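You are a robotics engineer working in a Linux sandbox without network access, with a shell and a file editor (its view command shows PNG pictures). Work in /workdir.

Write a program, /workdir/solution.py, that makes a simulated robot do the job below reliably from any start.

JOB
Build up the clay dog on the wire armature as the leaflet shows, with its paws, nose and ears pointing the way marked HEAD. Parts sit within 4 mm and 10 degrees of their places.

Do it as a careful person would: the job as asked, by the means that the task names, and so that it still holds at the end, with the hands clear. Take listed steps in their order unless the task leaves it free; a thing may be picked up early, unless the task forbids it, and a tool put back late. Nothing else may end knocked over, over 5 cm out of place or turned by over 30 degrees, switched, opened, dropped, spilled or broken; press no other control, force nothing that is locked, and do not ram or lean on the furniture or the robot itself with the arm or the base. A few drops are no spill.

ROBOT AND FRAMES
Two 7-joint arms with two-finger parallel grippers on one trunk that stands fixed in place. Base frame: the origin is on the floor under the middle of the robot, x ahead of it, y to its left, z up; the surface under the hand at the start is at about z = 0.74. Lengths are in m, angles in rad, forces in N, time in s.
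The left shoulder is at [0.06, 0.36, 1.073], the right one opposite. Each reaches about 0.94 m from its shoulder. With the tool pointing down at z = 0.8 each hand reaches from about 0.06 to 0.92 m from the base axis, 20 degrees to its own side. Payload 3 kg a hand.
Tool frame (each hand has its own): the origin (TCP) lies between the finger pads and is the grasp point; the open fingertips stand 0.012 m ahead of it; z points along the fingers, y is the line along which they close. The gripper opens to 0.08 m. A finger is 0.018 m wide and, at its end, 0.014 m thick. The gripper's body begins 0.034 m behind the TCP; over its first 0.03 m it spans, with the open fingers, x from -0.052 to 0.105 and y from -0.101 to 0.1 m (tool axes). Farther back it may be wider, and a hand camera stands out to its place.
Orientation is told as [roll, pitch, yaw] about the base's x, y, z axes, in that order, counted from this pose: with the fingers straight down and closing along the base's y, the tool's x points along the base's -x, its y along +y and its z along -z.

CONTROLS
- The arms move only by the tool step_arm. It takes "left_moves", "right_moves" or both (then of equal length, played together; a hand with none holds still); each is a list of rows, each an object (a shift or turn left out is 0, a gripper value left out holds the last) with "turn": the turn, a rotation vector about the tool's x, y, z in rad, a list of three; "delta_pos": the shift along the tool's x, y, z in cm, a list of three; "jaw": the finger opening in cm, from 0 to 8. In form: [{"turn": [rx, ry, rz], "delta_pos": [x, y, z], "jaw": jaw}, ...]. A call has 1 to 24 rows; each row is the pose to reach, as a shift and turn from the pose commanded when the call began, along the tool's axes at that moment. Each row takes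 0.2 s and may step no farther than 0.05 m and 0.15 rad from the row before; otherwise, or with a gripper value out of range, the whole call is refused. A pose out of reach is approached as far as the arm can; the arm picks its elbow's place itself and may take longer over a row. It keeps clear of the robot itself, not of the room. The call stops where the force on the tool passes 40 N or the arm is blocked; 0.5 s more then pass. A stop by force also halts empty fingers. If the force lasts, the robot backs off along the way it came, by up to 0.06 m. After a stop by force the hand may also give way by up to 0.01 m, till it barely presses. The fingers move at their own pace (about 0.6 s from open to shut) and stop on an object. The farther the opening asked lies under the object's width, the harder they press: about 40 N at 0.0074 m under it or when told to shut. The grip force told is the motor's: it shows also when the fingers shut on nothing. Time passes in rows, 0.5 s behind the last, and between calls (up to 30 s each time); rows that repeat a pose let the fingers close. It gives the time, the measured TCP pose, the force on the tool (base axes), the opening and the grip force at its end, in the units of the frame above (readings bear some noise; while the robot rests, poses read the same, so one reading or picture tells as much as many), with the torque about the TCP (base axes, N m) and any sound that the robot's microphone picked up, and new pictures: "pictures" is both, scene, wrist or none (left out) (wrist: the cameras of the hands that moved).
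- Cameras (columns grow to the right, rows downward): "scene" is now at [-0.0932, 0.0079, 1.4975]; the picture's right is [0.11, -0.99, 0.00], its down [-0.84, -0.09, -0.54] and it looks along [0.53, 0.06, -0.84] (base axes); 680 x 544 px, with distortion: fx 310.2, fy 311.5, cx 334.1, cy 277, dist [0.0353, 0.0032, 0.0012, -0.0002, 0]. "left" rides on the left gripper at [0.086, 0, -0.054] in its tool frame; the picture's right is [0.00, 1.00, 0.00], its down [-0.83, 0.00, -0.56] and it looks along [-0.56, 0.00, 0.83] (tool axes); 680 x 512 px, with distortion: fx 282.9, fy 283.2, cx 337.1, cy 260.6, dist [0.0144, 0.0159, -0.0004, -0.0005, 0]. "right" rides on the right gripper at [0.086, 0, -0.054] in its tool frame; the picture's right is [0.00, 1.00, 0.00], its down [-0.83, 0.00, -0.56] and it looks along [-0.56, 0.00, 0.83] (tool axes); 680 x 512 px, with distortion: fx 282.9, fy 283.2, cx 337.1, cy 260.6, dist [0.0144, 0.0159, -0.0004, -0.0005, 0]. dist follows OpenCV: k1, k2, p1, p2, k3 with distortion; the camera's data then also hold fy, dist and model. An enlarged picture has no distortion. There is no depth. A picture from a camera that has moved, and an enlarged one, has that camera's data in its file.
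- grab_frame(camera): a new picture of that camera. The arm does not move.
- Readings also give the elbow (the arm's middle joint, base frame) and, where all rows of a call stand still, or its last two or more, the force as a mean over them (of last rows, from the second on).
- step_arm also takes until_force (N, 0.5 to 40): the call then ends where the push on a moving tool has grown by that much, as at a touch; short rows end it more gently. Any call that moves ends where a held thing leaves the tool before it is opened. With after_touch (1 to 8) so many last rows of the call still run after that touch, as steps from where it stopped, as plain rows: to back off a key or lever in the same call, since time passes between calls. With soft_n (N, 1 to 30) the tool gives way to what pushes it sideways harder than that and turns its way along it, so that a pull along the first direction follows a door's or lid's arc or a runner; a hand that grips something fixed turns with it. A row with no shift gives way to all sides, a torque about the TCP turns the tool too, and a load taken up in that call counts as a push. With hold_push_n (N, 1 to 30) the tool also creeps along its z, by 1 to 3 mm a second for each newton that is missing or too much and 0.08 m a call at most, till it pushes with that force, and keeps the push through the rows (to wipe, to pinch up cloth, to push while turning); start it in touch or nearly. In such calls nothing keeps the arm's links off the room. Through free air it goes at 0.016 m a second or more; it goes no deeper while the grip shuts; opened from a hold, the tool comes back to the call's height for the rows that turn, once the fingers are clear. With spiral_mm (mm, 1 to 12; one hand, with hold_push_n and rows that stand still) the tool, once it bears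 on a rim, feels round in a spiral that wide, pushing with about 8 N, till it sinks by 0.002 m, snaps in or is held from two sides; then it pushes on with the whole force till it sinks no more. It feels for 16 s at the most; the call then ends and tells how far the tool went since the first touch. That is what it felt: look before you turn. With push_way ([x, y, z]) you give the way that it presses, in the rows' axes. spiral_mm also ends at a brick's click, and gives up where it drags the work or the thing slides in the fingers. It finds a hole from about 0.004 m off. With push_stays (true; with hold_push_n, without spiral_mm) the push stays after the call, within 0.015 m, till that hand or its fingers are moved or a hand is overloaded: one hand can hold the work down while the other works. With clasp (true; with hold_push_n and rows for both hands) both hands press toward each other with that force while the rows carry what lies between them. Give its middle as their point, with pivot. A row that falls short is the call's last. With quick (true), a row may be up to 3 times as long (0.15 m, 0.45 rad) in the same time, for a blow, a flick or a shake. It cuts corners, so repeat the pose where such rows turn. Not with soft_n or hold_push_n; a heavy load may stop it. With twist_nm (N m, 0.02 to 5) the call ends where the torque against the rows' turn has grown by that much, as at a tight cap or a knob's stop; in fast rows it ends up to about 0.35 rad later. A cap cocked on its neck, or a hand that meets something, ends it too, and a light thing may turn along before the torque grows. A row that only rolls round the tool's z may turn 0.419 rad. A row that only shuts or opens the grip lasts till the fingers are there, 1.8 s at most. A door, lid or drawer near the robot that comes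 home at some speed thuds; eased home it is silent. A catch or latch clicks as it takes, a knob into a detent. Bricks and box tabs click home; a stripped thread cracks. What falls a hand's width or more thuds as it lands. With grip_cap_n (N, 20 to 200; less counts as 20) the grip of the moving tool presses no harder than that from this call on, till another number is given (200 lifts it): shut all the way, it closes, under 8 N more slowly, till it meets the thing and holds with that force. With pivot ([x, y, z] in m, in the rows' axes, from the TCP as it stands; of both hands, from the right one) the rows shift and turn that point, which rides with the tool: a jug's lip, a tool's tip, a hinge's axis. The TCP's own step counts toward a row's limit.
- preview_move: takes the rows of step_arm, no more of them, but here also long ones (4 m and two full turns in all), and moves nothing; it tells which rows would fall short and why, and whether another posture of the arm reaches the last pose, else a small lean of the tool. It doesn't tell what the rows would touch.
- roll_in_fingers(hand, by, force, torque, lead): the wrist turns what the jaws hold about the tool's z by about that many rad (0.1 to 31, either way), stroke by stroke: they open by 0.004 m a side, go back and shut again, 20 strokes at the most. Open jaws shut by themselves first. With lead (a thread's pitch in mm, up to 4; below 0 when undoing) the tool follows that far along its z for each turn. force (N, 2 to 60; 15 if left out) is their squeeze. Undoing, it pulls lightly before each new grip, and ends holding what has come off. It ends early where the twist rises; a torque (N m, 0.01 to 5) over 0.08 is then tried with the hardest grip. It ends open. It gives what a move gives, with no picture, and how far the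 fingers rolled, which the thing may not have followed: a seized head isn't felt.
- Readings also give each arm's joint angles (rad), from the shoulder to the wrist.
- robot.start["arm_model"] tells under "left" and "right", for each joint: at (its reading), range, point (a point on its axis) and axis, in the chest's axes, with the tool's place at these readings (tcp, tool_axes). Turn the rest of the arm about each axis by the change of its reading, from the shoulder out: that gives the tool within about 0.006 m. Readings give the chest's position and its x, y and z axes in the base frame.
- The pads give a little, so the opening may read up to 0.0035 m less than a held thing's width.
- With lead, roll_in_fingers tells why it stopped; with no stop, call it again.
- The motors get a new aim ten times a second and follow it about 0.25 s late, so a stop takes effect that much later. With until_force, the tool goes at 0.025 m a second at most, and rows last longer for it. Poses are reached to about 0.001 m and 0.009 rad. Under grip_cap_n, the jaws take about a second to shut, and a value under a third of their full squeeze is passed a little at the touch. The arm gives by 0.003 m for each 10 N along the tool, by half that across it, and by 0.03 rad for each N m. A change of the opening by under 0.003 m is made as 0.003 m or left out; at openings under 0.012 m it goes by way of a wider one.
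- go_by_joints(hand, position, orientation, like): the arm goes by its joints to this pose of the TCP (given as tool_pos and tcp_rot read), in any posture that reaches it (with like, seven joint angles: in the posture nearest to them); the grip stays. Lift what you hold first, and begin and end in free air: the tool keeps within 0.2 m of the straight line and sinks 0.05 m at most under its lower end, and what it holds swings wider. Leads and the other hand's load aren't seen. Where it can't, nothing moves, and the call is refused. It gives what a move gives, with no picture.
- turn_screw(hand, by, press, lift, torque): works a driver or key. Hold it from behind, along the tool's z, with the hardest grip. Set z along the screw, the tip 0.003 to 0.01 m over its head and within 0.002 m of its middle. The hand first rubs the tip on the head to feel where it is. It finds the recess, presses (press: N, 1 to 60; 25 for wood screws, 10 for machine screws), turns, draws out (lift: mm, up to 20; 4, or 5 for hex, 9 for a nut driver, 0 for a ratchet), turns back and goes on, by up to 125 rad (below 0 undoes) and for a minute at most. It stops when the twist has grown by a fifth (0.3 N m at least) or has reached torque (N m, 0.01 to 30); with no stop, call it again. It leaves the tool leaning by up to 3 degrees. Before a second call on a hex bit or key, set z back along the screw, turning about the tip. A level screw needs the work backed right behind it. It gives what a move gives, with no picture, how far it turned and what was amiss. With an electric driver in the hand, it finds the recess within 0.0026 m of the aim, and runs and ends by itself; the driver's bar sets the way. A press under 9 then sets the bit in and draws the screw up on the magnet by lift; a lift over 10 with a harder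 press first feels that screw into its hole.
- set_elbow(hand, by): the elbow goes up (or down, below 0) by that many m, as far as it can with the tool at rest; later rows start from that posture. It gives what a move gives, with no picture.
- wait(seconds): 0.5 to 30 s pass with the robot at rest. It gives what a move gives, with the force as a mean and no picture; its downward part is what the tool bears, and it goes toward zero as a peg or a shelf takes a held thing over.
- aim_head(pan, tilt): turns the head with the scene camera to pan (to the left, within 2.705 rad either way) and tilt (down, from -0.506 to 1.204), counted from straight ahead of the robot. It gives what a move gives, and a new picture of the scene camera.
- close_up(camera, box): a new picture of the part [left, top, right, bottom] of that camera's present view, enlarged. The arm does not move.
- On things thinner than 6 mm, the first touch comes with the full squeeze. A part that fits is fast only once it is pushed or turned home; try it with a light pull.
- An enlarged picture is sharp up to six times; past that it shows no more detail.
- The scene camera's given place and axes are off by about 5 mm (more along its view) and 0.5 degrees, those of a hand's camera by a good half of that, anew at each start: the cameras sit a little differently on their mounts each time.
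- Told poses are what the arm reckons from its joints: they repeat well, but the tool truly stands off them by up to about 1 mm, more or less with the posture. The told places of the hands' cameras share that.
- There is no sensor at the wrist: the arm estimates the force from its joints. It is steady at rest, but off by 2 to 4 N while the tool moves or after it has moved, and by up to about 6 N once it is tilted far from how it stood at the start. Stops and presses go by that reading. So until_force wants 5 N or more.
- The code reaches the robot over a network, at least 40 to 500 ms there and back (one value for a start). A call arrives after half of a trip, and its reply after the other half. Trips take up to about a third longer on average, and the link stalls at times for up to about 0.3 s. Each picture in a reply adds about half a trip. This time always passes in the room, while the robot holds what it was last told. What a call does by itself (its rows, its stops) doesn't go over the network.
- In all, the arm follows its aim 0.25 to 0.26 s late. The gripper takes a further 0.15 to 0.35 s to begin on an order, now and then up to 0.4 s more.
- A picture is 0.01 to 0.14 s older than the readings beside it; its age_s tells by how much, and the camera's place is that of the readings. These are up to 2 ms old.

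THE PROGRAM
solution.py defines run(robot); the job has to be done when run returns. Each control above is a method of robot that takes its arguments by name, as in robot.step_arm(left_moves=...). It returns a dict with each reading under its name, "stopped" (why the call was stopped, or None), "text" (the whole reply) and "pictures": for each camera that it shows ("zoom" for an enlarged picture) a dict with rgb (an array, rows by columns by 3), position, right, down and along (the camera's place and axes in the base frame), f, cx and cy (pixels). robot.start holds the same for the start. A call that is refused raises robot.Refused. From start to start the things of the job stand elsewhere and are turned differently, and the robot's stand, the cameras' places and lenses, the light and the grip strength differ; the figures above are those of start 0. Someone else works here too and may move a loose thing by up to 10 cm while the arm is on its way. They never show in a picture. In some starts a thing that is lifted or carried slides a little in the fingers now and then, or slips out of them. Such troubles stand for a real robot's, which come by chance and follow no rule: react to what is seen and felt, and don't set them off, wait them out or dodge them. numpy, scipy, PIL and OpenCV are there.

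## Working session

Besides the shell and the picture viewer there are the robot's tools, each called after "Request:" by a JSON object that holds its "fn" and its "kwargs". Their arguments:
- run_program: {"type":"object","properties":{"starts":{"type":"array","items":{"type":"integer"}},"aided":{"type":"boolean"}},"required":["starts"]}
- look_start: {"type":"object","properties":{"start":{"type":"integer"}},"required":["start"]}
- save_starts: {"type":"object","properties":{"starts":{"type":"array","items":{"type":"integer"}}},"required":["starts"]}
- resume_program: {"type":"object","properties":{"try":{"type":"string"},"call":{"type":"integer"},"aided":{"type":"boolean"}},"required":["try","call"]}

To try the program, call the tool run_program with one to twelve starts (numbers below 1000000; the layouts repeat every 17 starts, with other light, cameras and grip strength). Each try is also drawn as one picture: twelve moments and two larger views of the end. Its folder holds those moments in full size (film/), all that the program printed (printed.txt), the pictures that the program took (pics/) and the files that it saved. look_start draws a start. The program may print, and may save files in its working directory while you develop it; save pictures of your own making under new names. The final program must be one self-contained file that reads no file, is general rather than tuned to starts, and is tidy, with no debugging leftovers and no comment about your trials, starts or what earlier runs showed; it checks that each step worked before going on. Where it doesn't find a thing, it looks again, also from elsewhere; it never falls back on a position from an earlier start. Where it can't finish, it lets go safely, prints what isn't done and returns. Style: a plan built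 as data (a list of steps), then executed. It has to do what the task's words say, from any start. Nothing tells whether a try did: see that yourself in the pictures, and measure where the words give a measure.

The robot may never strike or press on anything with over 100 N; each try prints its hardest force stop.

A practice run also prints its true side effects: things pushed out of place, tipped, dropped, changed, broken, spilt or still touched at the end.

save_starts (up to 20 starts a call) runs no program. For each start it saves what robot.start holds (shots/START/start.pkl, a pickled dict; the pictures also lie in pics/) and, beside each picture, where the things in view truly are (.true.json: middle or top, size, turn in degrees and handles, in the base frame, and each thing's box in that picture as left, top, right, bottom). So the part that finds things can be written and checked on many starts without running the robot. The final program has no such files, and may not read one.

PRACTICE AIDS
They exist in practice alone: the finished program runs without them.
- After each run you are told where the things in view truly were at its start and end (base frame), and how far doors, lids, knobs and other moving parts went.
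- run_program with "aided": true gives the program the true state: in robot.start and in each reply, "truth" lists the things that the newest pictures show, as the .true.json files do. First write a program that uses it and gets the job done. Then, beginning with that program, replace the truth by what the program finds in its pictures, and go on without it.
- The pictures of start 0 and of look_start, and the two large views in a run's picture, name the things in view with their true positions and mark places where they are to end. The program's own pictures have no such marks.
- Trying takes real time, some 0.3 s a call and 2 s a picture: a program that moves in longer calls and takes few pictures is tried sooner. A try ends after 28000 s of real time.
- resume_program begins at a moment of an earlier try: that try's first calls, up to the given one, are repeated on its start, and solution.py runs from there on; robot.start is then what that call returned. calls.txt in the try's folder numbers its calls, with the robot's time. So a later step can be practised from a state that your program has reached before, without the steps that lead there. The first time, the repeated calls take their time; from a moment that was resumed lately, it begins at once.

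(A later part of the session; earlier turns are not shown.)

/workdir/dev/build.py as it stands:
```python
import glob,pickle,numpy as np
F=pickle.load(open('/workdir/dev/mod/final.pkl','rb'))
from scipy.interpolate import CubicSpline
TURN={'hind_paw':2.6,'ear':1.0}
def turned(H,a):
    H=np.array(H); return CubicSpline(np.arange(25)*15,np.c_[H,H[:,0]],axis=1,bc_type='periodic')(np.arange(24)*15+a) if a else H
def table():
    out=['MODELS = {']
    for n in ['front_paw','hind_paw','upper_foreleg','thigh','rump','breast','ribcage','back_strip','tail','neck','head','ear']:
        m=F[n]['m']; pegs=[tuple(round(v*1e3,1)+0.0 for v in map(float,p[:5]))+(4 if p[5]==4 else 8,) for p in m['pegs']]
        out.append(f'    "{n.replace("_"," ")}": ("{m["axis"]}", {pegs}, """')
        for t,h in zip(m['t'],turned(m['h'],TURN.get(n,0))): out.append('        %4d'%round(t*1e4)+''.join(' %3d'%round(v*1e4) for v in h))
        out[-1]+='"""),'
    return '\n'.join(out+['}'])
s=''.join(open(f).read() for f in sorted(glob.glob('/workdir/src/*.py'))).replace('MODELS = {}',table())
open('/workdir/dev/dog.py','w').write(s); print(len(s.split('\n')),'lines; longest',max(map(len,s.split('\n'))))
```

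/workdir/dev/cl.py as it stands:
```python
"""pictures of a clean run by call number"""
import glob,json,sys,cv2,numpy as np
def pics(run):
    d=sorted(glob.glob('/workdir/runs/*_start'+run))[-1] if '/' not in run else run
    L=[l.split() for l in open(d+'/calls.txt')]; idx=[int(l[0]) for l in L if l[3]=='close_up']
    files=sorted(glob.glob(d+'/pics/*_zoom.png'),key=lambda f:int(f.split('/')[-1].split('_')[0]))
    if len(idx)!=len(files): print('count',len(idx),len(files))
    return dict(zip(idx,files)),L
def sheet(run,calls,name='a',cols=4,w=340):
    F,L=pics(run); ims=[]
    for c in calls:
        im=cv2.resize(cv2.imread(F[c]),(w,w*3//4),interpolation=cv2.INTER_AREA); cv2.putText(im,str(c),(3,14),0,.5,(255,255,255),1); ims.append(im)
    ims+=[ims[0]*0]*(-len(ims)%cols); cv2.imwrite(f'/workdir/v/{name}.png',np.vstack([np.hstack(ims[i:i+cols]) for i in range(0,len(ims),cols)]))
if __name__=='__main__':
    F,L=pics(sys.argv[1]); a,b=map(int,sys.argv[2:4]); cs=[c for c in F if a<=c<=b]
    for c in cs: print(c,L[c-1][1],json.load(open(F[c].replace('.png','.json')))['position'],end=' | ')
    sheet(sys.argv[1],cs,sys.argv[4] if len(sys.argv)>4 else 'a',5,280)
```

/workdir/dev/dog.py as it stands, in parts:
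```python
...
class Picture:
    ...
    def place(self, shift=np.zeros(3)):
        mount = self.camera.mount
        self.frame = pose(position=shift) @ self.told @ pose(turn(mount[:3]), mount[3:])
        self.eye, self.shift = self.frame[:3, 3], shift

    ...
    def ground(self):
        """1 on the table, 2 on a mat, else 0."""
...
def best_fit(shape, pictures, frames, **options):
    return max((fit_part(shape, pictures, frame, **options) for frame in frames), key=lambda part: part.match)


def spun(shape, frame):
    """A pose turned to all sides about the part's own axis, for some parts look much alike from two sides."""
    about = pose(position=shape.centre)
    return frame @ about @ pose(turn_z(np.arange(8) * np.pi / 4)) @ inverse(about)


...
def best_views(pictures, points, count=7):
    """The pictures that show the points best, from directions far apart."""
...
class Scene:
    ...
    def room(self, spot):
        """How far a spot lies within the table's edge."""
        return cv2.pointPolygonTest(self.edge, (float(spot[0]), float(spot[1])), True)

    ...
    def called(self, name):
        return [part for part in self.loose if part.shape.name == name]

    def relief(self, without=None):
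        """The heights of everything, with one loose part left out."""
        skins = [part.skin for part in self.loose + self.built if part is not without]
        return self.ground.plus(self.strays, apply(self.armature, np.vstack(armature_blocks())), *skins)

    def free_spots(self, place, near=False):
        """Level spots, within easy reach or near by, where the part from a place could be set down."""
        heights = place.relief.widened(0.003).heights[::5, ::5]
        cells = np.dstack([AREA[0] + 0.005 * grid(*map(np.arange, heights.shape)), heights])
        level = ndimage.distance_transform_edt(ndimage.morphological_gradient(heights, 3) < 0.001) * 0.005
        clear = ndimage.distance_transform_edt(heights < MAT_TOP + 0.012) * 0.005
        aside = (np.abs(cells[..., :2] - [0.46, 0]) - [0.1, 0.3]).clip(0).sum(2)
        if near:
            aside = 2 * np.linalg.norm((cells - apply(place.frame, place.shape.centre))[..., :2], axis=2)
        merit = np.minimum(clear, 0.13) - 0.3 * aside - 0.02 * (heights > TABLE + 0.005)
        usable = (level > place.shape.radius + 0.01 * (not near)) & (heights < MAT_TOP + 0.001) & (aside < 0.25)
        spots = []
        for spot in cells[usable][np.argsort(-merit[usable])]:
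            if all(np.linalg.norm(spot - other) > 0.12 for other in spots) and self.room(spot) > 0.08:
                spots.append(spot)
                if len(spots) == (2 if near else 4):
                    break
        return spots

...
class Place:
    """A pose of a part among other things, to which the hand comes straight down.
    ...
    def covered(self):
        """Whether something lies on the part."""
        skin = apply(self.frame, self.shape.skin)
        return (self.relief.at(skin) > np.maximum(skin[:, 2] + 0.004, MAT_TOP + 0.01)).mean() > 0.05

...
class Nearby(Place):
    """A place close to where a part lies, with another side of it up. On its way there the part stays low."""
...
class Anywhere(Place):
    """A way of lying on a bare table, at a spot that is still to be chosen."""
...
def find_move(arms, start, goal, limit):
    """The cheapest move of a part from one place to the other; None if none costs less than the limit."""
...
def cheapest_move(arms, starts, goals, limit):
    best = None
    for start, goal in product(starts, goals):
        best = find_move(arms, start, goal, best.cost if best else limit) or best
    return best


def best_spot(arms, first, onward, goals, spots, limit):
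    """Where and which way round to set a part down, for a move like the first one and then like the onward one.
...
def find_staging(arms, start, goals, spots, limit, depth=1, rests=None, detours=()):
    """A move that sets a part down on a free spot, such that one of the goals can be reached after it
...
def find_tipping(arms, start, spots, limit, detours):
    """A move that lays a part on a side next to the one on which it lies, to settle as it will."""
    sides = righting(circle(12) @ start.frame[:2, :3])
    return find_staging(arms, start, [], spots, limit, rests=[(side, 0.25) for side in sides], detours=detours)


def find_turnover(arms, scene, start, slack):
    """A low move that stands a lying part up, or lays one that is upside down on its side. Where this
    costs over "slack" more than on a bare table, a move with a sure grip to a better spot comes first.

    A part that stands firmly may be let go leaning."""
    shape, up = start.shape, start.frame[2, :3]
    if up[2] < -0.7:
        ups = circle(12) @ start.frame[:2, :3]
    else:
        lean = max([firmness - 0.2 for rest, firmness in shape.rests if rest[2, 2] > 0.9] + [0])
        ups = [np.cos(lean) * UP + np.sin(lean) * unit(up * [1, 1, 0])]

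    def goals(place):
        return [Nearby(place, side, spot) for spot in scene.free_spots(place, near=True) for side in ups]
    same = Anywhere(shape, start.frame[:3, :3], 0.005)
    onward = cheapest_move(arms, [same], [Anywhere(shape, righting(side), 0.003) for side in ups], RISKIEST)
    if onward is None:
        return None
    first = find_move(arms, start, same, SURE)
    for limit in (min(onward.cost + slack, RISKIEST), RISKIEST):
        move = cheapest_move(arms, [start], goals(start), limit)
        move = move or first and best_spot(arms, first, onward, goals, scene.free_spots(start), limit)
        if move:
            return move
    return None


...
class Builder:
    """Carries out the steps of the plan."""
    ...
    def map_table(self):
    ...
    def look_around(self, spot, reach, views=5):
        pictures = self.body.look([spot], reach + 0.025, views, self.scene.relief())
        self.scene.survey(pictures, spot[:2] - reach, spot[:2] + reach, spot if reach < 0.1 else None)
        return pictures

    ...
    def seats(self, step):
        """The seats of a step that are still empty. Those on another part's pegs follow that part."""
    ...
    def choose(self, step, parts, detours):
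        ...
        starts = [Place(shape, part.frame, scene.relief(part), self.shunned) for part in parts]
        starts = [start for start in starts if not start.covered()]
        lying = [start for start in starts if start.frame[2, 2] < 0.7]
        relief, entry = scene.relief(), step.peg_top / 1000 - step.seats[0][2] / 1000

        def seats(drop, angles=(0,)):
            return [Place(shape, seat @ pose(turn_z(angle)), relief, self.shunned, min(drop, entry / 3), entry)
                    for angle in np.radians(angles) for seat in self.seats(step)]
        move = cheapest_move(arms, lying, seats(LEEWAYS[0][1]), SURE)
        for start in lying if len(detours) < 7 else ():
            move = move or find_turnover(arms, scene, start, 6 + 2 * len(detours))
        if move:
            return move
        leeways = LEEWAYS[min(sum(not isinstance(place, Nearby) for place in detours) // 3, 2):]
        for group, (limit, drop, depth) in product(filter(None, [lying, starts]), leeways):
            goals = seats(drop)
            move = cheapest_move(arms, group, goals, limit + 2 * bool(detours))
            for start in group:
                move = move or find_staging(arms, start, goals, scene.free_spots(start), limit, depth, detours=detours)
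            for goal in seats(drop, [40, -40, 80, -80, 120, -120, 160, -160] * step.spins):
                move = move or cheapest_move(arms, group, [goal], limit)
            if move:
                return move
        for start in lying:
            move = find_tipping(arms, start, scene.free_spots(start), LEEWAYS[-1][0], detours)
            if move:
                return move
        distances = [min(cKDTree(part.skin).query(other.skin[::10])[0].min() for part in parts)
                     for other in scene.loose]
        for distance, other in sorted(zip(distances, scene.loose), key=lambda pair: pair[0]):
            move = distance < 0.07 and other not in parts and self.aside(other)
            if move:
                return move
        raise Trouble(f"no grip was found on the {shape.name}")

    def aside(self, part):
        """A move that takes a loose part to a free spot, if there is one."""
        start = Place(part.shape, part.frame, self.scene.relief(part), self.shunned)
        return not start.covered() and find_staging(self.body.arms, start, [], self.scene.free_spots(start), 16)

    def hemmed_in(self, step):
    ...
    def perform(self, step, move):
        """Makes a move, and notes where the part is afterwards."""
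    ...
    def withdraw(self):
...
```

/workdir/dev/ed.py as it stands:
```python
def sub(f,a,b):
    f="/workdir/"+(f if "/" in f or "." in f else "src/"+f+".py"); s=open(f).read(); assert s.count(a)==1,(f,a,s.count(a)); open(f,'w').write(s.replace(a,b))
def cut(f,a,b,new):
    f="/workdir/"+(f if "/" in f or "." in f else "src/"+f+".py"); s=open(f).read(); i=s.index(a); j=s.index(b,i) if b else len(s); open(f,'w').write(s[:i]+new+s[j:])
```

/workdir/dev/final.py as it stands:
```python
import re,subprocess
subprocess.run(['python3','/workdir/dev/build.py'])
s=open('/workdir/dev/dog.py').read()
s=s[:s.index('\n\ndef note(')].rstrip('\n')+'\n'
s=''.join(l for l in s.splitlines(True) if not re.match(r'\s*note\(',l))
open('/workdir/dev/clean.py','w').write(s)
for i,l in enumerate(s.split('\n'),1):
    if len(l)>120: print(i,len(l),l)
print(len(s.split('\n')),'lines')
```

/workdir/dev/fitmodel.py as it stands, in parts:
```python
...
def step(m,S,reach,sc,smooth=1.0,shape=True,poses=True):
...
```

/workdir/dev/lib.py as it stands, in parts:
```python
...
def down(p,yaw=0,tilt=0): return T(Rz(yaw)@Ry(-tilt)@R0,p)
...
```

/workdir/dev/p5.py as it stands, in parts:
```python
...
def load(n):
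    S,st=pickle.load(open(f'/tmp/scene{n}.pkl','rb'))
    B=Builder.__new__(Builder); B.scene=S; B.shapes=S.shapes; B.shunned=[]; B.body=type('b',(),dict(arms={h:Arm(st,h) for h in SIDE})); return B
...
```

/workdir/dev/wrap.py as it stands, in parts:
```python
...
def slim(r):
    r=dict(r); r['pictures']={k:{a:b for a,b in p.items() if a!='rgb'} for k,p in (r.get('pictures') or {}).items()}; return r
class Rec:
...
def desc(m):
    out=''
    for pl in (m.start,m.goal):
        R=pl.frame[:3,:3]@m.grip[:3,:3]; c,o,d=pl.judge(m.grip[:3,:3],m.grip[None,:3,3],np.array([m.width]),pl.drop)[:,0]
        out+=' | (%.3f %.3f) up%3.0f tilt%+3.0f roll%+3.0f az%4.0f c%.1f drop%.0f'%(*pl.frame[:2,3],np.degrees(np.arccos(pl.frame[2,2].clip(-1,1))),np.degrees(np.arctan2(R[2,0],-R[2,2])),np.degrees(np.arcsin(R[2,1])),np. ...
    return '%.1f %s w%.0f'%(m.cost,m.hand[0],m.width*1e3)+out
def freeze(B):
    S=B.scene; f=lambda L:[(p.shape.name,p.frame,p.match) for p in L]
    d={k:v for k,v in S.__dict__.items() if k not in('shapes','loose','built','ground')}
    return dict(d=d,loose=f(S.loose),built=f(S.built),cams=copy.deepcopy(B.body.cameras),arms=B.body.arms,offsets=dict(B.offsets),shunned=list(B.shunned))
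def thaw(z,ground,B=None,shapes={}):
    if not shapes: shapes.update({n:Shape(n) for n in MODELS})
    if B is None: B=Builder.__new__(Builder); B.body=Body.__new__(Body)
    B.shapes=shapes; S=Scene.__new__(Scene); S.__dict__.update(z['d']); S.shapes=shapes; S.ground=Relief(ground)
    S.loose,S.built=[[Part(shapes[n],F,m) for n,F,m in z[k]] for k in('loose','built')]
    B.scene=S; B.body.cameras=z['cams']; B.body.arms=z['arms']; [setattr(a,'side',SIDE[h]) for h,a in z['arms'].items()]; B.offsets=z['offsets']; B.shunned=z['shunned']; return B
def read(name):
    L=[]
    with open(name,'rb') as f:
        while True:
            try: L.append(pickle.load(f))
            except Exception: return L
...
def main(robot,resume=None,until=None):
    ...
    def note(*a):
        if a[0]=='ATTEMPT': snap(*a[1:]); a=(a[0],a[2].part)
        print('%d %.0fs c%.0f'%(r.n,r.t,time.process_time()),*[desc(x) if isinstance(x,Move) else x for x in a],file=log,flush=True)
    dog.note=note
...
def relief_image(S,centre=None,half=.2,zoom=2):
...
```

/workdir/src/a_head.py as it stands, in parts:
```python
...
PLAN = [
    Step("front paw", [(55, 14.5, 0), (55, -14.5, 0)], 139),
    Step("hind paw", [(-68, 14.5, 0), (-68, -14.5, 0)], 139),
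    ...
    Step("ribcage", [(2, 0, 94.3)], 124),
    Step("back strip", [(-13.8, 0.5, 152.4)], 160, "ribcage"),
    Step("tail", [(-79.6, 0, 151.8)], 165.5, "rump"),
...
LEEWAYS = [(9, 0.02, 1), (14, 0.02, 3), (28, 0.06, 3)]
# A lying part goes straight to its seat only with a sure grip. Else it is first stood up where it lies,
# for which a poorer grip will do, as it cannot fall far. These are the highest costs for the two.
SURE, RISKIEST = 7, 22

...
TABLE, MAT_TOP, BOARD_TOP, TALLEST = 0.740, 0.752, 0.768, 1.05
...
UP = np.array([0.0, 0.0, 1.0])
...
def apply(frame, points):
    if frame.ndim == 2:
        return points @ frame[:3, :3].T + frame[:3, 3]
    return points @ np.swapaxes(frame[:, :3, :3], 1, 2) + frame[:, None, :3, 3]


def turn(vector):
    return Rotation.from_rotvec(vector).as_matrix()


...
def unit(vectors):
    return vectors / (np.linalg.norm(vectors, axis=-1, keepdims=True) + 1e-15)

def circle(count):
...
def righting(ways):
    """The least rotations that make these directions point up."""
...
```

View /workdir/v/a.png

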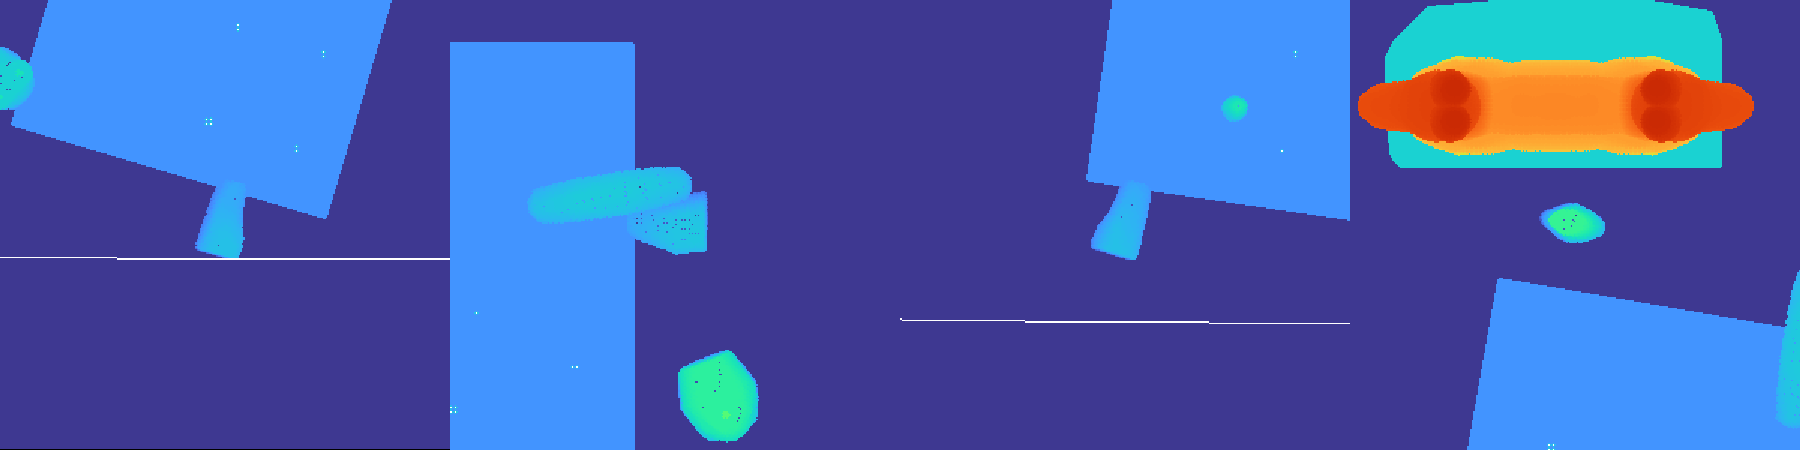

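```bash
cd /workdir/dev; export OMP_NUM_THREADS=1 OPENBLAS_NUM_THREADS=1; cat > e3.py <<'EOF'
from ed import *
cut('k_plan','def find_turnover',None,'''def find_shift(arms, scene, start):
    """A low move that takes a part, lying as it does, to a roomier spot near by."""
    spots = [spot for spot in scene.free_spots(start, near=True)
             if np.linalg.norm((spot - apply(start.frame, start.shape.centre))[:2]) > 0.025]
    return cheapest_move(arms, [start], [Nearby(start, start.frame[2, :3], spot) for spot in spots], RISKIEST)


def better_sides(start):
    """The sides to turn up on a part: its top if it lies, any flank if it is upside down.

    A part that stands firmly may be let go leaning."""
    up = start.frame[2, :3]
    if up[2] < -0.7:
        return circle(12) @ start.frame[:2, :3]
    lean = max([firmness - 0.2 for rest, firmness in start.shape.rests if rest[2, 2] > 0.9] + [0])
    return [np.cos(lean) * UP + np.sin(lean) * unit(up * [1, 1, 0])] if up[2] < 0.7 else []


def find_easing(arms, scene, start, slack):
    """A move toward a sure grip that risks no long fall: it stays low, or it has a sure grip itself.

    A part is turned over where it lies, unless that costs over "slack" more than on a bare table.
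    Then it is first taken to a better spot, as is a part that is hemmed in."""
    shape, sides = start.shape, better_sides(start)

    def goals(place):
        return [Nearby(place, side, spot) for spot in scene.free_spots(place, near=True) for side in sides]
    same = Anywhere(shape, start.frame[:3, :3], 0.005)
    first = find_move(arms, start, same, SURE)
    shift = first is None and find_move(arms, same, same, SURE - 2) and find_shift(arms, scene, start)
    onward = cheapest_move(arms, [same], [Anywhere(shape, righting(side), 0.003) for side in sides], RISKIEST)
    for limit in (min(onward.cost + slack, RISKIEST), RISKIEST) if onward else ():
        move = cheapest_move(arms, [start], goals(start), limit) or shift
        move = move or first and best_spot(arms, first, onward, goals, scene.free_spots(start), limit)
        if move:
            return move
    return shift
''')
sub('a_head','''# A lying part goes straight to its seat only with a sure grip. Else it is first stood up where it lies,
# for which a poorer grip will do, as it cannot fall far. These are the highest costs for the two.
''','''# The highest cost of a sure grip, and of one that will do for a move low over the table.
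''')
sub('f_scene','''        if near:
            aside = 2 * np.linalg.norm((cells - apply(place.frame, place.shape.centre))[..., :2], axis=2)
        merit = np.minimum(clear, 0.13) - 0.3 * aside - 0.02 * (heights > TABLE + 0.005)
        usable = (level > place.shape.radius + 0.01 * (not near)) & (heights < MAT_TOP + 0.001) & (aside < 0.25)
''','''        away = np.linalg.norm((cells - apply(place.frame, place.shape.centre))[..., :2], axis=2)
        merit = np.minimum(clear, 0.13) - 0.3 * aside - 0.02 * (heights > TABLE + 0.005) - 0.6 * near * away
        usable = (level > place.shape.radius + 0.01) & (heights < MAT_TOP + 0.001)
        usable &= away < 0.13 if near else aside < 0.25
''')
cut('p_build','''        move = cheapest_move(arms, lying, seats(LEEWAYS''','''        for start in lying:
            move = find_tipping(arms, start, scene.free_spots(start), LEEWAYS''','''        leeways = LEEWAYS[min(sum(not isinstance(place, Nearby) for place in detours) // 3, 2):]
        for group in filter(None, [lying, starts]):
            move = cheapest_move(arms, group, seats(LEEWAYS[0][1]), SURE)
            for start in group if len(detours) < 7 else ():
                move = move or find_easing(arms, scene, start, 6 + 2 * len(detours))
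            for limit, drop, depth in leeways:
                goals = seats(drop)
                move = move or cheapest_move(arms, group, goals, limit + 2 * bool(detours))
                for start in group:
                    move = move or find_staging(arms, start, goals, scene.free_spots(start), limit, depth, None, detours)
                for goal in seats(drop, [40, -40, 80, -80, 120, -120, 160, -160] * step.spins):
                    move = move or cheapest_move(arms, group, [goal], limit)
                if move:
                    return move
''')
sub('p_build','''        return not start.covered() and find_staging(self.body.arms, start, [], self.scene.free_spots(start), 16)
''','''        if start.covered():
            return None
        staging = partial(find_staging, self.body.arms, start, [], self.scene.free_spots(start))
        return staging(SURE) or find_shift(self.body.arms, self.scene, start) or staging(16)
''')
EOF
python3 e3.py && python3 final.py; (timeout 560 python3 m3.py 0 > m3_0.txt 2>&1 &); timeout 560 python3 m3.py 1 > m3_1.txt 2>&1; sleep 20; cat m3_0.txt m3_1.txt | cut -c1-170
```

```text
2029 lines; longest 127
1790 121                     move = move or find_staging(arms, start, goals, scene.free_spots(start), limit, depth, None, detours)
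2017 lines
182 12 neck Place  3.5 l w35 | (0.412 0.347) up 94 tilt+13 roll -9 az   0 c0.0 drop0 | (0.444 -0.091) up 94 tilt+13 roll -9 az -90 c0.0 drop0 13s
182 12 neck Nearby  4.8 l w35 | (0.444 -0.091) up 94 tilt-17 roll -9 az -90 c0.0 drop0 | (0.447 0.045) up 27 tilt+48 roll+10 az -90 c0.0 drop0 2s
182 12 neck Place seat 1.1 r w33 | (0.449 0.055) up  0 tilt -0 roll -0 az 174 c0.0 drop0 | (0.602 0.063) up  0 tilt +0 roll +0 az  90 c0.0 drop0 1s
178 8 head Nearby  14.0 l w40 | (0.489 0.448) up 94 tilt +4 roll-16 az -85 c0.0 drop0 | (0.444 0.368) up 34 tilt+56 roll+16 az -86 c0.2 drop1 3s
178 8 head Place seat 1.3 l w36 | (0.447 0.374) up  0 tilt+15 roll -0 az -39 c0.0 drop0 | (0.500 0.122) up  0 tilt+15 roll +0 az -87 c0.0 drop0 2s
172 2 upper foreleg Nearby  15.4 l w30 | (0.316 0.364) up 86 tilt+34 roll +1 az  15 c0.0 drop0 | (0.407 0.428) up 86 tilt+34 roll +1 az  15 c0.0 drop0 7s
172 2 upper foreleg Place  4.8 l w51 | (0.407 0.428) up 86 tilt+16 roll -0 az  61 c0.0 drop0 | (0.374 0.072) up 86 tilt+16 roll -0 az  16 c0.0 drop0 34s
172 2 upper foreleg Nearby  15.4 r w24 | (0.374 0.072) up 86 tilt+52 roll-13 az 104 c0.0 drop0 | (0.351 0.214) up  3 tilt-27 roll+14 az 105 c0.0 drop0 2s
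172 2 upper foreleg Place seat 3.5 r w31 | (0.315 0.009) up  0 tilt+15 roll +0 az  69 c0.0 drop0 | (0.515 0.105) up  0 tilt+15 roll +0 az   8 c1.2 drop5 5s
170 0 ribcage Place  6.9 r w61 | (0.393 -0.143) up 66 tilt +2 roll +5 az 176 c0.0 drop0 | (0.323 0.018) up 66 tilt +2 roll +5 az 131 c0.0 drop0 32s
170 0 ribcage Nearby  7.9 l w69 | (0.323 0.018) up 66 tilt-20 roll -6 az-143 c0.7 drop0 | (0.342 0.031) up  8 tilt+37 roll -1 az-140 c0.7 drop0 2s
170 0 ribcage Place seat 1.6 r w48 | (0.346 0.034) up  0 tilt -0 roll -0 az 138 c0.0 drop0 | (0.501 0.002) up  0 tilt +0 roll +0 az  90 c0.0 drop0 1s
170 0 neck Place seat 5.8 l w35 | (0.590 0.395) up 95 tilt+48 roll -9 az  85 c0.0 drop0 | (0.501 0.063) up  0 tilt-45 roll+15 az-180 c0.0 drop0 1s
170 0 ear Place  4.7 l w15 | (0.394 0.350) up100 tilt+20 roll -2 az  -4 c0.0 drop0 | (0.358 0.161) up 97 tilt+23 roll -7 az  41 c0.9 drop3 14s
170 0 ear Place  2.4 r w15 | (0.358 0.161) up 97 tilt +8 roll +0 az  42 c0.0 drop0 | (0.360 0.154) up 97 tilt +8 roll +0 az  -3 c0.0 drop0 14s
170 0 ear Nearby  9.6 r w15 | (0.360 0.154) up 97 tilt+52 roll -0 az 177 c0.0 drop0 | (0.354 0.279) up 21 tilt-24 roll -0 az 177 c0.5 drop2 1s
170 0 ear Place seat 1.5 r w15 | (0.350 0.279) up  0 tilt +0 roll +0 az -10 c0.0 drop0 | (0.491 0.070) up  0 tilt +0 roll +0 az 143 c0.0 drop0 4s
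160 7 hind paw Place  5.8 r w25 | (0.577 -0.227) up 91 tilt +1 roll +1 az   5 c0.0 drop0 | (0.452 -0.399) up 91 tilt +1 roll +1 az -85 c0.0 drop0 51s
160 7 hind paw Nearby  21.5 r w26 | (0.452 -0.399) up 91 tilt-32 roll +6 az 110 c0.0 drop0 | (0.574 -0.429) up  2 tilt+58 roll+15 az  89 c0.0 drop0 30s
160 7 hind paw Place seat 5.1 r w25 | (0.574 -0.430) up  0 tilt+45 roll -0 az  88 c0.0 drop0 | (0.464 0.032) up  0 tilt+45 roll +0 az   0 c0.0 drop0 6s
160 7 upper foreleg Place seat 22.2 l w30 | (0.313 0.490) up 84 tilt+25 roll -5 az 109 c0.7 drop0 | (0.464 0.155) up  0 tilt-60 roll-15 az-150 c0.0 drop0 15s
185 15 upper foreleg Nearby  7.8 l w30 | (0.408 0.422) up 85 tilt+20 roll -5 az -17 c0.0 drop0 | (0.426 0.491) up 85 tilt+20 roll -5 az -17 c0.0 drop0 7s
185 15 upper foreleg Nearby  13.3 l w31 | (0.426 0.491) up 85 tilt-25 roll-12 az -16 c0.7 drop0 | (0.402 0.499) up  3 tilt+57 roll -1 az  -5 c0.0 drop0 2s
185 15 upper foreleg Place seat 3.5 l w31 | (0.718 0.054) up  0 tilt +0 roll -0 az -31 c0.0 drop0 | (0.535 0.055) up  0 tilt +0 roll +0 az  -0 c1.4 drop6 3s
181 11 thigh Nearby  15.2 r w40 | (0.642 -0.333) up 86 tilt+19 roll +8 az  90 c0.0 drop0 | (0.609 -0.361) up 86 tilt+19 roll +8 az  90 c0.1 drop1 6s
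181 11 thigh Nearby  13.2 r w38 | (0.609 -0.361) up 86 tilt-28 roll +9 az 105 c2.2 drop0 | (0.630 -0.512) up  0 tilt+60 roll+15 az  82 c0.0 drop0 1s
181 11 thigh Place seat 3.4 r w24 | (0.543 0.021) up  0 tilt+15 roll +0 az 167 c0.0 drop0 | (0.665 -0.018) up  0 tilt+15 roll +0 az  75 c1.0 drop4 3s
175 5 hind paw Place  6.1 r w24 | (0.385 -0.263) up 90 tilt+12 roll -5 az -23 c2.2 drop0 | (0.567 -0.471) up 90 tilt+12 roll -5 az-113 c0.3 drop1 64s
175 5 hind paw Nearby  14.2 r w25 | (0.567 -0.471) up 90 tilt+45 roll +6 az  97 c0.0 drop0 | (0.564 -0.446) up  2 tilt-43 roll +0 az 103 c0.0 drop0 2s
175 5 hind paw Place seat 5.7 l w16 | (0.367 -0.079) up  0 tilt+30 roll -0 az -47 c0.0 drop0 | (0.564 0.031) up  0 tilt+30 roll +0 az -90 c2.6 drop2 7s
175 5 thigh Nearby  10.1 r w26 | (0.760 -0.146) up180 tilt-15 roll-15 az -11 c0.0 drop0 | (0.656 -0.200) up180 tilt-15 roll-15 az -11 c0.0 drop0 9s
175 5 thigh Place  5.7 r w39 | (0.416 -0.203) up 83 tilt+25 roll+10 az -11 c0.0 drop0 | (0.573 -0.473) up 83 tilt+25 roll+10 az-101 c0.1 drop0 25s
175 5 thigh Nearby  4.7 r w23 | (0.656 -0.200) up180 tilt-30 roll -0 az  94 c0.0 drop0 | (0.536 -0.206) up 90 tilt+60 roll +4 az  90 c0.0 drop0 6s
175 5 thigh Nearby  8.1 r w39 | (0.573 -0.473) up 83 tilt+35 roll-10 az  79 c0.0 drop0 | (0.570 -0.445) up  0 tilt-45 roll+15 az  84 c0.1 drop0 2s
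175 5 thigh Nearby  4.0 r w24 | (0.536 -0.206) up 90 tilt-30 roll +4 az  90 c0.0 drop0 | (0.536 -0.240) up  0 tilt+60 roll -0 az  86 c0.0 drop0 2s
173 3 ear Place seat 11.1 r w15 | (0.388 0.226) up100 tilt-11 roll +4 az  25 c0.0 drop0 | (0.540 0.022) up  0 tilt+90 roll +0 az 158 c0.5 drop2 4s
171 1 upper foreleg Nearby  16.7 l w25 | (0.513 0.394) up 86 tilt-26 roll-17 az -55 c0.0 drop0 | (0.505 0.534) up  3 tilt+57 roll -1 az -39 c0.0 drop0 8s
171 1 upper foreleg Place seat 3.6 r w31 | (0.615 -0.007) up  0 tilt +0 roll +0 az 165 c0.0 drop0 | (0.485 0.055) up  0 tilt +0 roll +0 az  -0 c1.4 drop6 5s
169 16 thigh Place seat 2.8 l w24 | (0.544 -0.184) up  0 tilt-15 roll -0 az  27 c0.0 drop0 | (0.565 -0.019) up  0 tilt-15 roll +0 az-105 c0.9 drop3 17s
166 13 neck Place seat 5.4 l w35 | (0.426 0.492) up 94 tilt+47 roll -8 az  34 c0.0 drop0 | (0.499 0.163) up  0 tilt-45 roll+15 az-178 c0.0 drop0 1s
162 9 upper foreleg Place  4.8 r w21 | (0.387 0.237) up 83 tilt -7 roll +2 az-178 c0.0 drop0 | (0.585 -0.233) up 83 tilt -7 roll +2 az 137 c0.0 drop0 28s
162 9 upper foreleg Nearby  11.9 r w31 | (0.585 -0.233) up 83 tilt+38 roll -6 az 136 c0.0 drop0 | (0.567 -0.216) up  3 tilt-42 roll -0 az 131 c0.0 drop0 1s
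162 9 upper foreleg Place seat 3.6 r w31 | (0.565 -0.215) up  0 tilt+15 roll -0 az 108 c0.0 drop0 | (0.535 0.105) up  0 tilt+15 roll +0 az-180 c1.4 drop5 7s
162 9 thigh Nearby  11.9 r w38 | (0.408 -0.345) up 86 tilt-28 roll +9 az 121 c0.0 drop0 | (0.415 -0.385) up  0 tilt+60 roll+15 az  99 c0.0 drop0 5s
162 9 thigh Place seat 3.0 l w24 | (0.441 -0.043) up  0 tilt+30 roll +0 az-128 c0.0 drop0 | (0.564 -0.018) up  0 tilt+30 roll +0 az  75 c0.0 drop0 3s
```

```bash
cd /workdir/dev; export OMP_NUM_THREADS=1 OPENBLAS_NUM_THREADS=1; cat > m5.py <<'EOF'
from shadow import *
ims=[]
for run,name in [('017_start160','upper foreleg'),('017_start160','hind paw')]:
    run='/workdir/runs/'+run; L=wrap.read(run+'/states.pkl'); g=np.load(run+'/ground.npz')['g']
    c,_,z=[x for x in L[1:] if x[1]==name][0]; B=wrap.thaw(z,g); S=B.scene; arms=B.body.arms
    for p in S.called(name):
        if p.frame[2,2]>.7: continue
        ims.append(wrap.relief_image(S,p.centre,.2,1.5)); sh=p.shape; st=Place(sh,p.frame,S.relief(p))
        A=Anywhere(sh,p.frame[:3,:3],.005); d=lambda m:wrap.desc(m) if m else None
        print(run[-3:],p.frame[2,:3].round(2),'\n bare',d(find_move(arms,A,A,28)),'\n all',d(find_move(arms,st,A,28)),np.round(S.free_spots(st,True),3).tolist())
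        print(' shift',d(find_shift(arms,S,st)))
        for r,f in sh.rests:
            R=Anywhere(sh,r,.005); print(r[2].round(2).tolist(),round(f,2),'to',d(find_move(arms,A,R,28)) and d(find_move(arms,A,R,28))[:10],'up',r[2,2]<.7 and (d(cheapest_move(arms,[R],[Anywhere(sh,righting(s),.003) for s in better_sides(R)],28)) or '')[:10])
cv2.imwrite('/workdir/v/a.png',np.hstack(ims))
EOF
python3 m5.py
```

```text
160 [ 0.5 -0.8  0.1] 
 bare 2.6 l w50 | (0.563 -0.027) up 84 tilt +3 roll +1 az 171 c0.0 drop0 | (0.563 -0.027) up 84 tilt +3 roll +1 az 171 c0.0 drop0 
 all 19.9 l w30 | (0.313 0.490) up 84 tilt+25 roll -5 az 109 c0.7 drop0 | (0.563 -0.027) up 84 tilt+25 roll -5 az 109 c0.0 drop0 [[0.3, 0.53, 0.74]]
 shift None
[-0.49, -0.87, 0.04] 0.79 to 7.7 l w51  up 13.4 l w23
[-0.5, 0.86, 0.07] 0.79 to None up 12.3 l w30
[0.0, 0.0, -1.0] 0.5 to 9.7 l w20  up 3.3 l w23 
[0.0, 0.0, 1.0] 0.26 to 12.8 l w25 up False
[0.5, -0.86, 0.12] 0.52 to 2.6 l w50  up 10.4 l w30
[0.32, 0.94, 0.1] 0.35 to None up 7.8 l w30 
160 [ 0.1 -1.  -0. ] 
 bare 3.0 l w24 | (0.534 -0.003) up 91 tilt -4 roll +5 az-145 c0.0 drop0 | (0.534 -0.003) up 91 tilt -4 roll +5 az-145 c0.0 drop0 
 all 3.8 r w25 | (0.577 -0.227) up 91 tilt +1 roll +1 az   5 c0.0 drop0 | (0.534 -0.003) up 91 tilt +1 roll +1 az   5 c0.0 drop0 [[0.61, -0.225, 0.74], [0.635, -0.345, 0.74]]
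 shift 3.9 r w25 | (0.577 -0.227) up 91 tilt +1 roll +1 az   5 c0.0 drop0 | (0.609 -0.348) up 91 tilt +1 roll +1 az   5 c0.0 drop0
[-0.9, 0.39, -0.18] 0.19 to None up 7.0 l w16 
[0.09, -1.0, -0.0] 0.79 to 3.0 l w24  up 8.2 l w25 
[0.0, 0.0, -1.0] 0.28 to 7.3 l w26  up 2.0 l w15 
[0.0, 0.0, 1.0] 0.23 to 8.2 l w25  up False
[0.03, 1.0, -0.02] 0.79 to None up 4.9 l w25 
[0.24, -0.97, 0.03] 0.79 to 3.7 l w25  up 15.4 l w24
```

View /workdir/v/a.png

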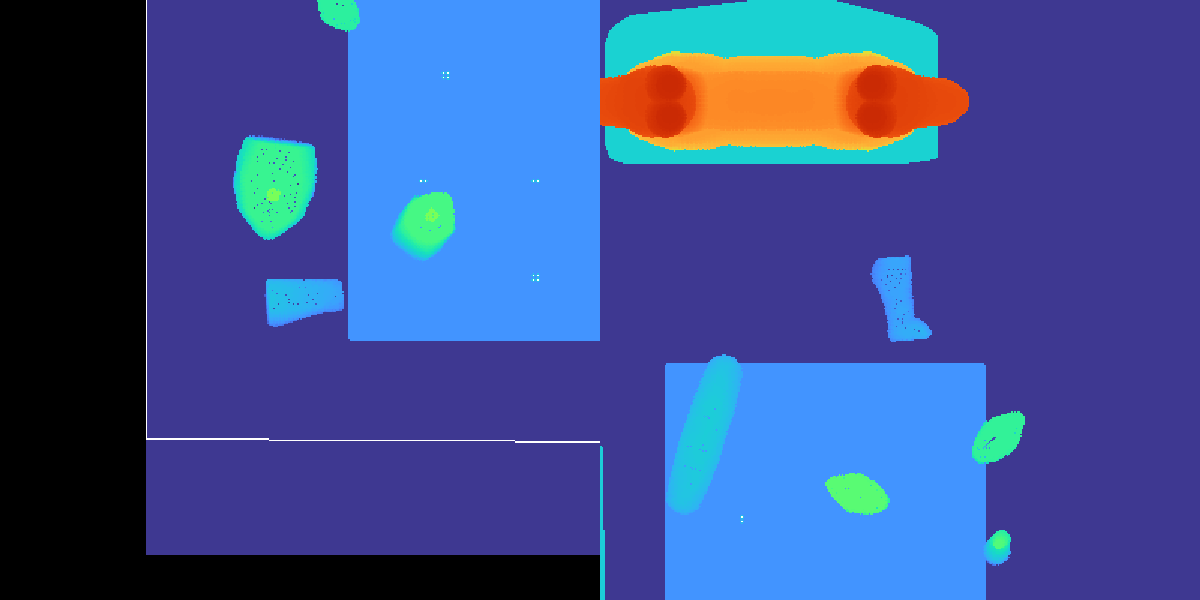

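```bash
cd /workdir/dev; export OMP_NUM_THREADS=1 OPENBLAS_NUM_THREADS=1; cat > e3.py <<'EOF'
from ed import *
sub('f_scene','''            if all(np.linalg.norm(spot - other) > 0.12 for other in spots) and self.room(spot) > 0.08:
                spots.append(spot)
                if len(spots) == (2 if near else 4):''','''            if all(np.linalg.norm(spot - other) > 0.12 - 0.05 * near for other in spots) and self.room(spot) > 0.08:
                spots.append(spot)
                if len(spots) == 4:''')
sub('a_head','SURE, RISKIEST = 7, 22','SURE, RISKIEST = 7, 26')
cut('k_plan','def find_shift','def better_sides','''def first_move(arms, start, goals, limit):
    return next(filter(None, (find_move(arms, start, goal, limit) for goal in goals)), None)


def find_shift(arms, scene, start):
    """A low move that takes a part, lying as it does, to a roomier spot near by."""
    goals = [Nearby(start, start.frame[2, :3], spot) for spot in scene.free_spots(start, near=True)
             if np.linalg.norm((spot - apply(start.frame, start.shape.centre))[:2]) > 0.025]
    return first_move(arms, start, goals, RISKIEST)


''')
sub('k_plan','move = cheapest_move(arms, [start], goals(start), limit) or shift','move = first_move(arms, start, goals(start), limit) or shift')
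sub('k_plan','return [Nearby(place, side, spot) for spot in scene.free_spots(place, near=True) for side in sides]','''spots = scene.free_spots(place, near=True)[:4 if place is start else 1]
        return [Nearby(place, side, spot) for spot in spots for side in sides]''')
sub('p_build','''            for goal in seats(drop, [40, -40, 80, -80, 120, -120, 160, -160] * step.spins):
                    move''','''            for goal in seats(drop, [40, -40, 80, -80, 120, -120, 160, -160] * step.spins):
                    move''')
EOF
python3 e3.py && python3 final.py; python3 m5.py | grep -v '^\[' ; cat > turn.py <<'EOF'
"""dev only: lays parts down and stands them up again"""
import wrap,pickle,time,traceback
from wrap import *
def main(robot,budget=1500):
    r=Rec(robot); log=open('log.txt','w'); out=open('turns.pkl','wb'); sf=open('states.pkl','wb')
    def note(*a):
        s=' '.join(str(desc(x) if isinstance(x,Move) else x) for x in a); print(r.n,'%.0fs c%.0f'%(r.t,time.process_time()),s,file=log,flush=True)
    dog.note=note
    rng=np.random.default_rng(int(1e6*robot.start['pictures']['left']['f'])%2**31)
    B=Builder(r); B.withdraw(); B.map_table(); S=B.scene; body=B.body; arms=body.arms
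    np.savez_compressed('ground.npz',g=S.ground.heights); t0=r.t
    def locate(name,spot):
        for reach in (.06,.2):
            P=B.look_around(spot,reach); c=[p for p in S.called(name) if np.abs(p.centre-spot)[:2].max()<reach]
            if c and reach>.1: spot=min(c,key=lambda p:np.linalg.norm(p.centre-spot)).centre; P=B.look_around(spot,.06); c=[p for p in S.called(name) if np.abs(p.centre-spot)[:2].max()<.06]
            if c:
                q=min(c,key=lambda p:np.linalg.norm(p.centre-spot)); part=best_fit(q.shape,best_views(P,q.skin),spun(q.shape,q.frame)); S.loose[S.loose.index(q)]=part; return part
    jobs=[p for p in S.loose if p.frame[2,2]<.7]
    names=['thigh','upper foreleg','hind paw','head','upper foreleg','thigh','front paw','ear','neck','back strip','tail']; k0=rng.integers(4)
    for n in names[k0:]+names[:k0]:
        c=[p for p in S.called(n) if p not in jobs]
        if c: jobs.append(c[rng.integers(len(c))])
    for job in jobs:
        if r.t-t0>budget: break
        name=job.shape.name; spot=job.centre; laid=job.frame[2,2]<.7; det=[]
        for k in range(7):
            try:
                part=locate(name,spot)
                if part is None: note('LOST',name); break
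                shape=part.shape; spot=part.centre; start=Place(shape,part.frame,S.relief(part),B.shunned); up=part.frame[2,2]
                note('SEEN',name,'up %.0f'%np.degrees(np.arccos(up.clip(-1,1))),(spot*1e3).round().tolist()); pickle.dump((r.n,name,freeze(B)),sf); sf.flush()
                if up>.7 and laid: break
                if up>.7:
                    lying=[x for x in shape.rests if abs(x[0][2,2])<.7 and x[1]>.3]; rng.shuffle(lying)
                    move=first_move(arms,start,[Nearby(start,x[0][2],s) for x in lying for s in S.free_spots(start,True)[:2]],12) if name not in('back strip','tail') else None
                    if move is None or rng.random()<.5:
                        m2=find_staging(arms,start,[],S.free_spots(start),9,rests=[(np.eye(3),.5)] if name!='tail' else None)
                        if k==0 and m2: move=m2
                    if move is None or name in('back strip','tail') and k: break
                else: laid=True; move=find_easing(arms,S,start,6+2*len(det)) or find_staging(arms,start,[],S.free_spots(start),9,detours=det+[start,start])
                if not move: note('no move',name); break
                n=r.n; trouble=None; note('KIND',type(move.goal).__name__)
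                try: B.perform(None,move); spot=apply(move.goal.frame,shape.centre); det+=[move.goal]*laid
                except Trouble as t: trouble=str(t); note('TROUBLE',t)
                pickle.dump(dict(n=n,end=r.n,name=name,part=part.frame,goal=move.goal.frame,grip=move.grip,width=move.width,cost=move.cost,hand=move.hand,low=isinstance(move.goal,Nearby),trouble=trouble),out); out.flush()
            except Trouble as t: note('T',t)
            except Exception: note(traceback.format_exc()); break
    B.withdraw(); print('calls',r.n)
EOF
cat > ../solution.py <<'EOF'
import sys; sys.path.insert(0,'/workdir/dev')
import turn
def run(robot): turn.main(robot)
EOF
python3 -c "import turn"
```

```text
2034 lines; longest 127
1795 121                     move = move or find_staging(arms, start, goals, scene.free_spots(start), limit, depth, None, detours)
2022 lines
160 [ 0.5 -0.8  0.1] 
 bare 2.6 l w50 | (0.563 -0.027) up 84 tilt +3 roll +1 az 171 c0.0 drop0 | (0.563 -0.027) up 84 tilt +3 roll +1 az 171 c0.0 drop0 
 all 19.9 l w30 | (0.313 0.490) up 84 tilt+25 roll -5 az 109 c0.7 drop0 | (0.563 -0.027) up 84 tilt+25 roll -5 az 109 c0.0 drop0 [[0.3, 0.53, 0.74]]
 shift None
160 [ 0.1 -1.  -0. ] 
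 bare 3.0 l w24 | (0.534 -0.003) up 91 tilt -4 roll +5 az-145 c0.0 drop0 | (0.534 -0.003) up 91 tilt -4 roll +5 az-145 c0.0 drop0 
 all 3.8 r w25 | (0.577 -0.227) up 91 tilt +1 roll +1 az   5 c0.0 drop0 | (0.534 -0.003) up 91 tilt +1 roll +1 az   5 c0.0 drop0 [[0.61, -0.225, 0.74], [0.615, -0.295, 0.74], [0.615, -0.155, 0.74], [0.565, -0.345, 0.74]]
 shift 3.9 r w25 | (0.577 -0.227) up 91 tilt +1 roll +1 az   5 c0.0 drop0 | (0.589 -0.298) up 91 tilt +1 roll +1 az   5 c0.0 drop0
```

```bash
cd /workdir/dev; export OMP_NUM_THREADS=1 OPENBLAS_NUM_THREADS=1; python3 - <<'EOF'
from ed import *
sub('f_scene','usable &= away < 0.13 if near','usable &= away < 0.2 if near')
sub('dev/turn.py','budget=1500','budget=1200')
EOF
python3 final.py; python3 m5.py | grep -v '^\['
```

```text
2034 lines; longest 127
1795 121                     move = move or find_staging(arms, start, goals, scene.free_spots(start), limit, depth, None, detours)
2022 lines
160 [ 0.5 -0.8  0.1] 
 bare 2.6 l w50 | (0.563 -0.027) up 84 tilt +3 roll +1 az 171 c0.0 drop0 | (0.563 -0.027) up 84 tilt +3 roll +1 az 171 c0.0 drop0 
 all 19.9 l w30 | (0.313 0.490) up 84 tilt+25 roll -5 az 109 c0.7 drop0 | (0.563 -0.027) up 84 tilt+25 roll -5 az 109 c0.0 drop0 [[0.3, 0.53, 0.74], [0.44, 0.37, 0.752]]
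 shift 22.3 l w30 | (0.313 0.490) up 84 tilt+25 roll -5 az 109 c2.2 drop0 | (0.443 0.343) up 84 tilt+25 roll -5 az 109 c0.0 drop0
160 [ 0.1 -1.  -0. ] 
 bare 3.0 l w24 | (0.534 -0.003) up 91 tilt -4 roll +5 az-145 c0.0 drop0 | (0.534 -0.003) up 91 tilt -4 roll +5 az-145 c0.0 drop0 
 all 3.8 r w25 | (0.577 -0.227) up 91 tilt +1 roll +1 az   5 c0.0 drop0 | (0.534 -0.003) up 91 tilt +1 roll +1 az   5 c0.0 drop0 [[0.61, -0.225, 0.74], [0.615, -0.295, 0.74], [0.615, -0.155, 0.74], [0.64, -0.365, 0.74]]
 shift 3.9 r w25 | (0.577 -0.227) up 91 tilt +1 roll +1 az   5 c0.0 drop0 | (0.589 -0.298) up 91 tilt +1 roll +1 az   5 c0.0 drop0
```

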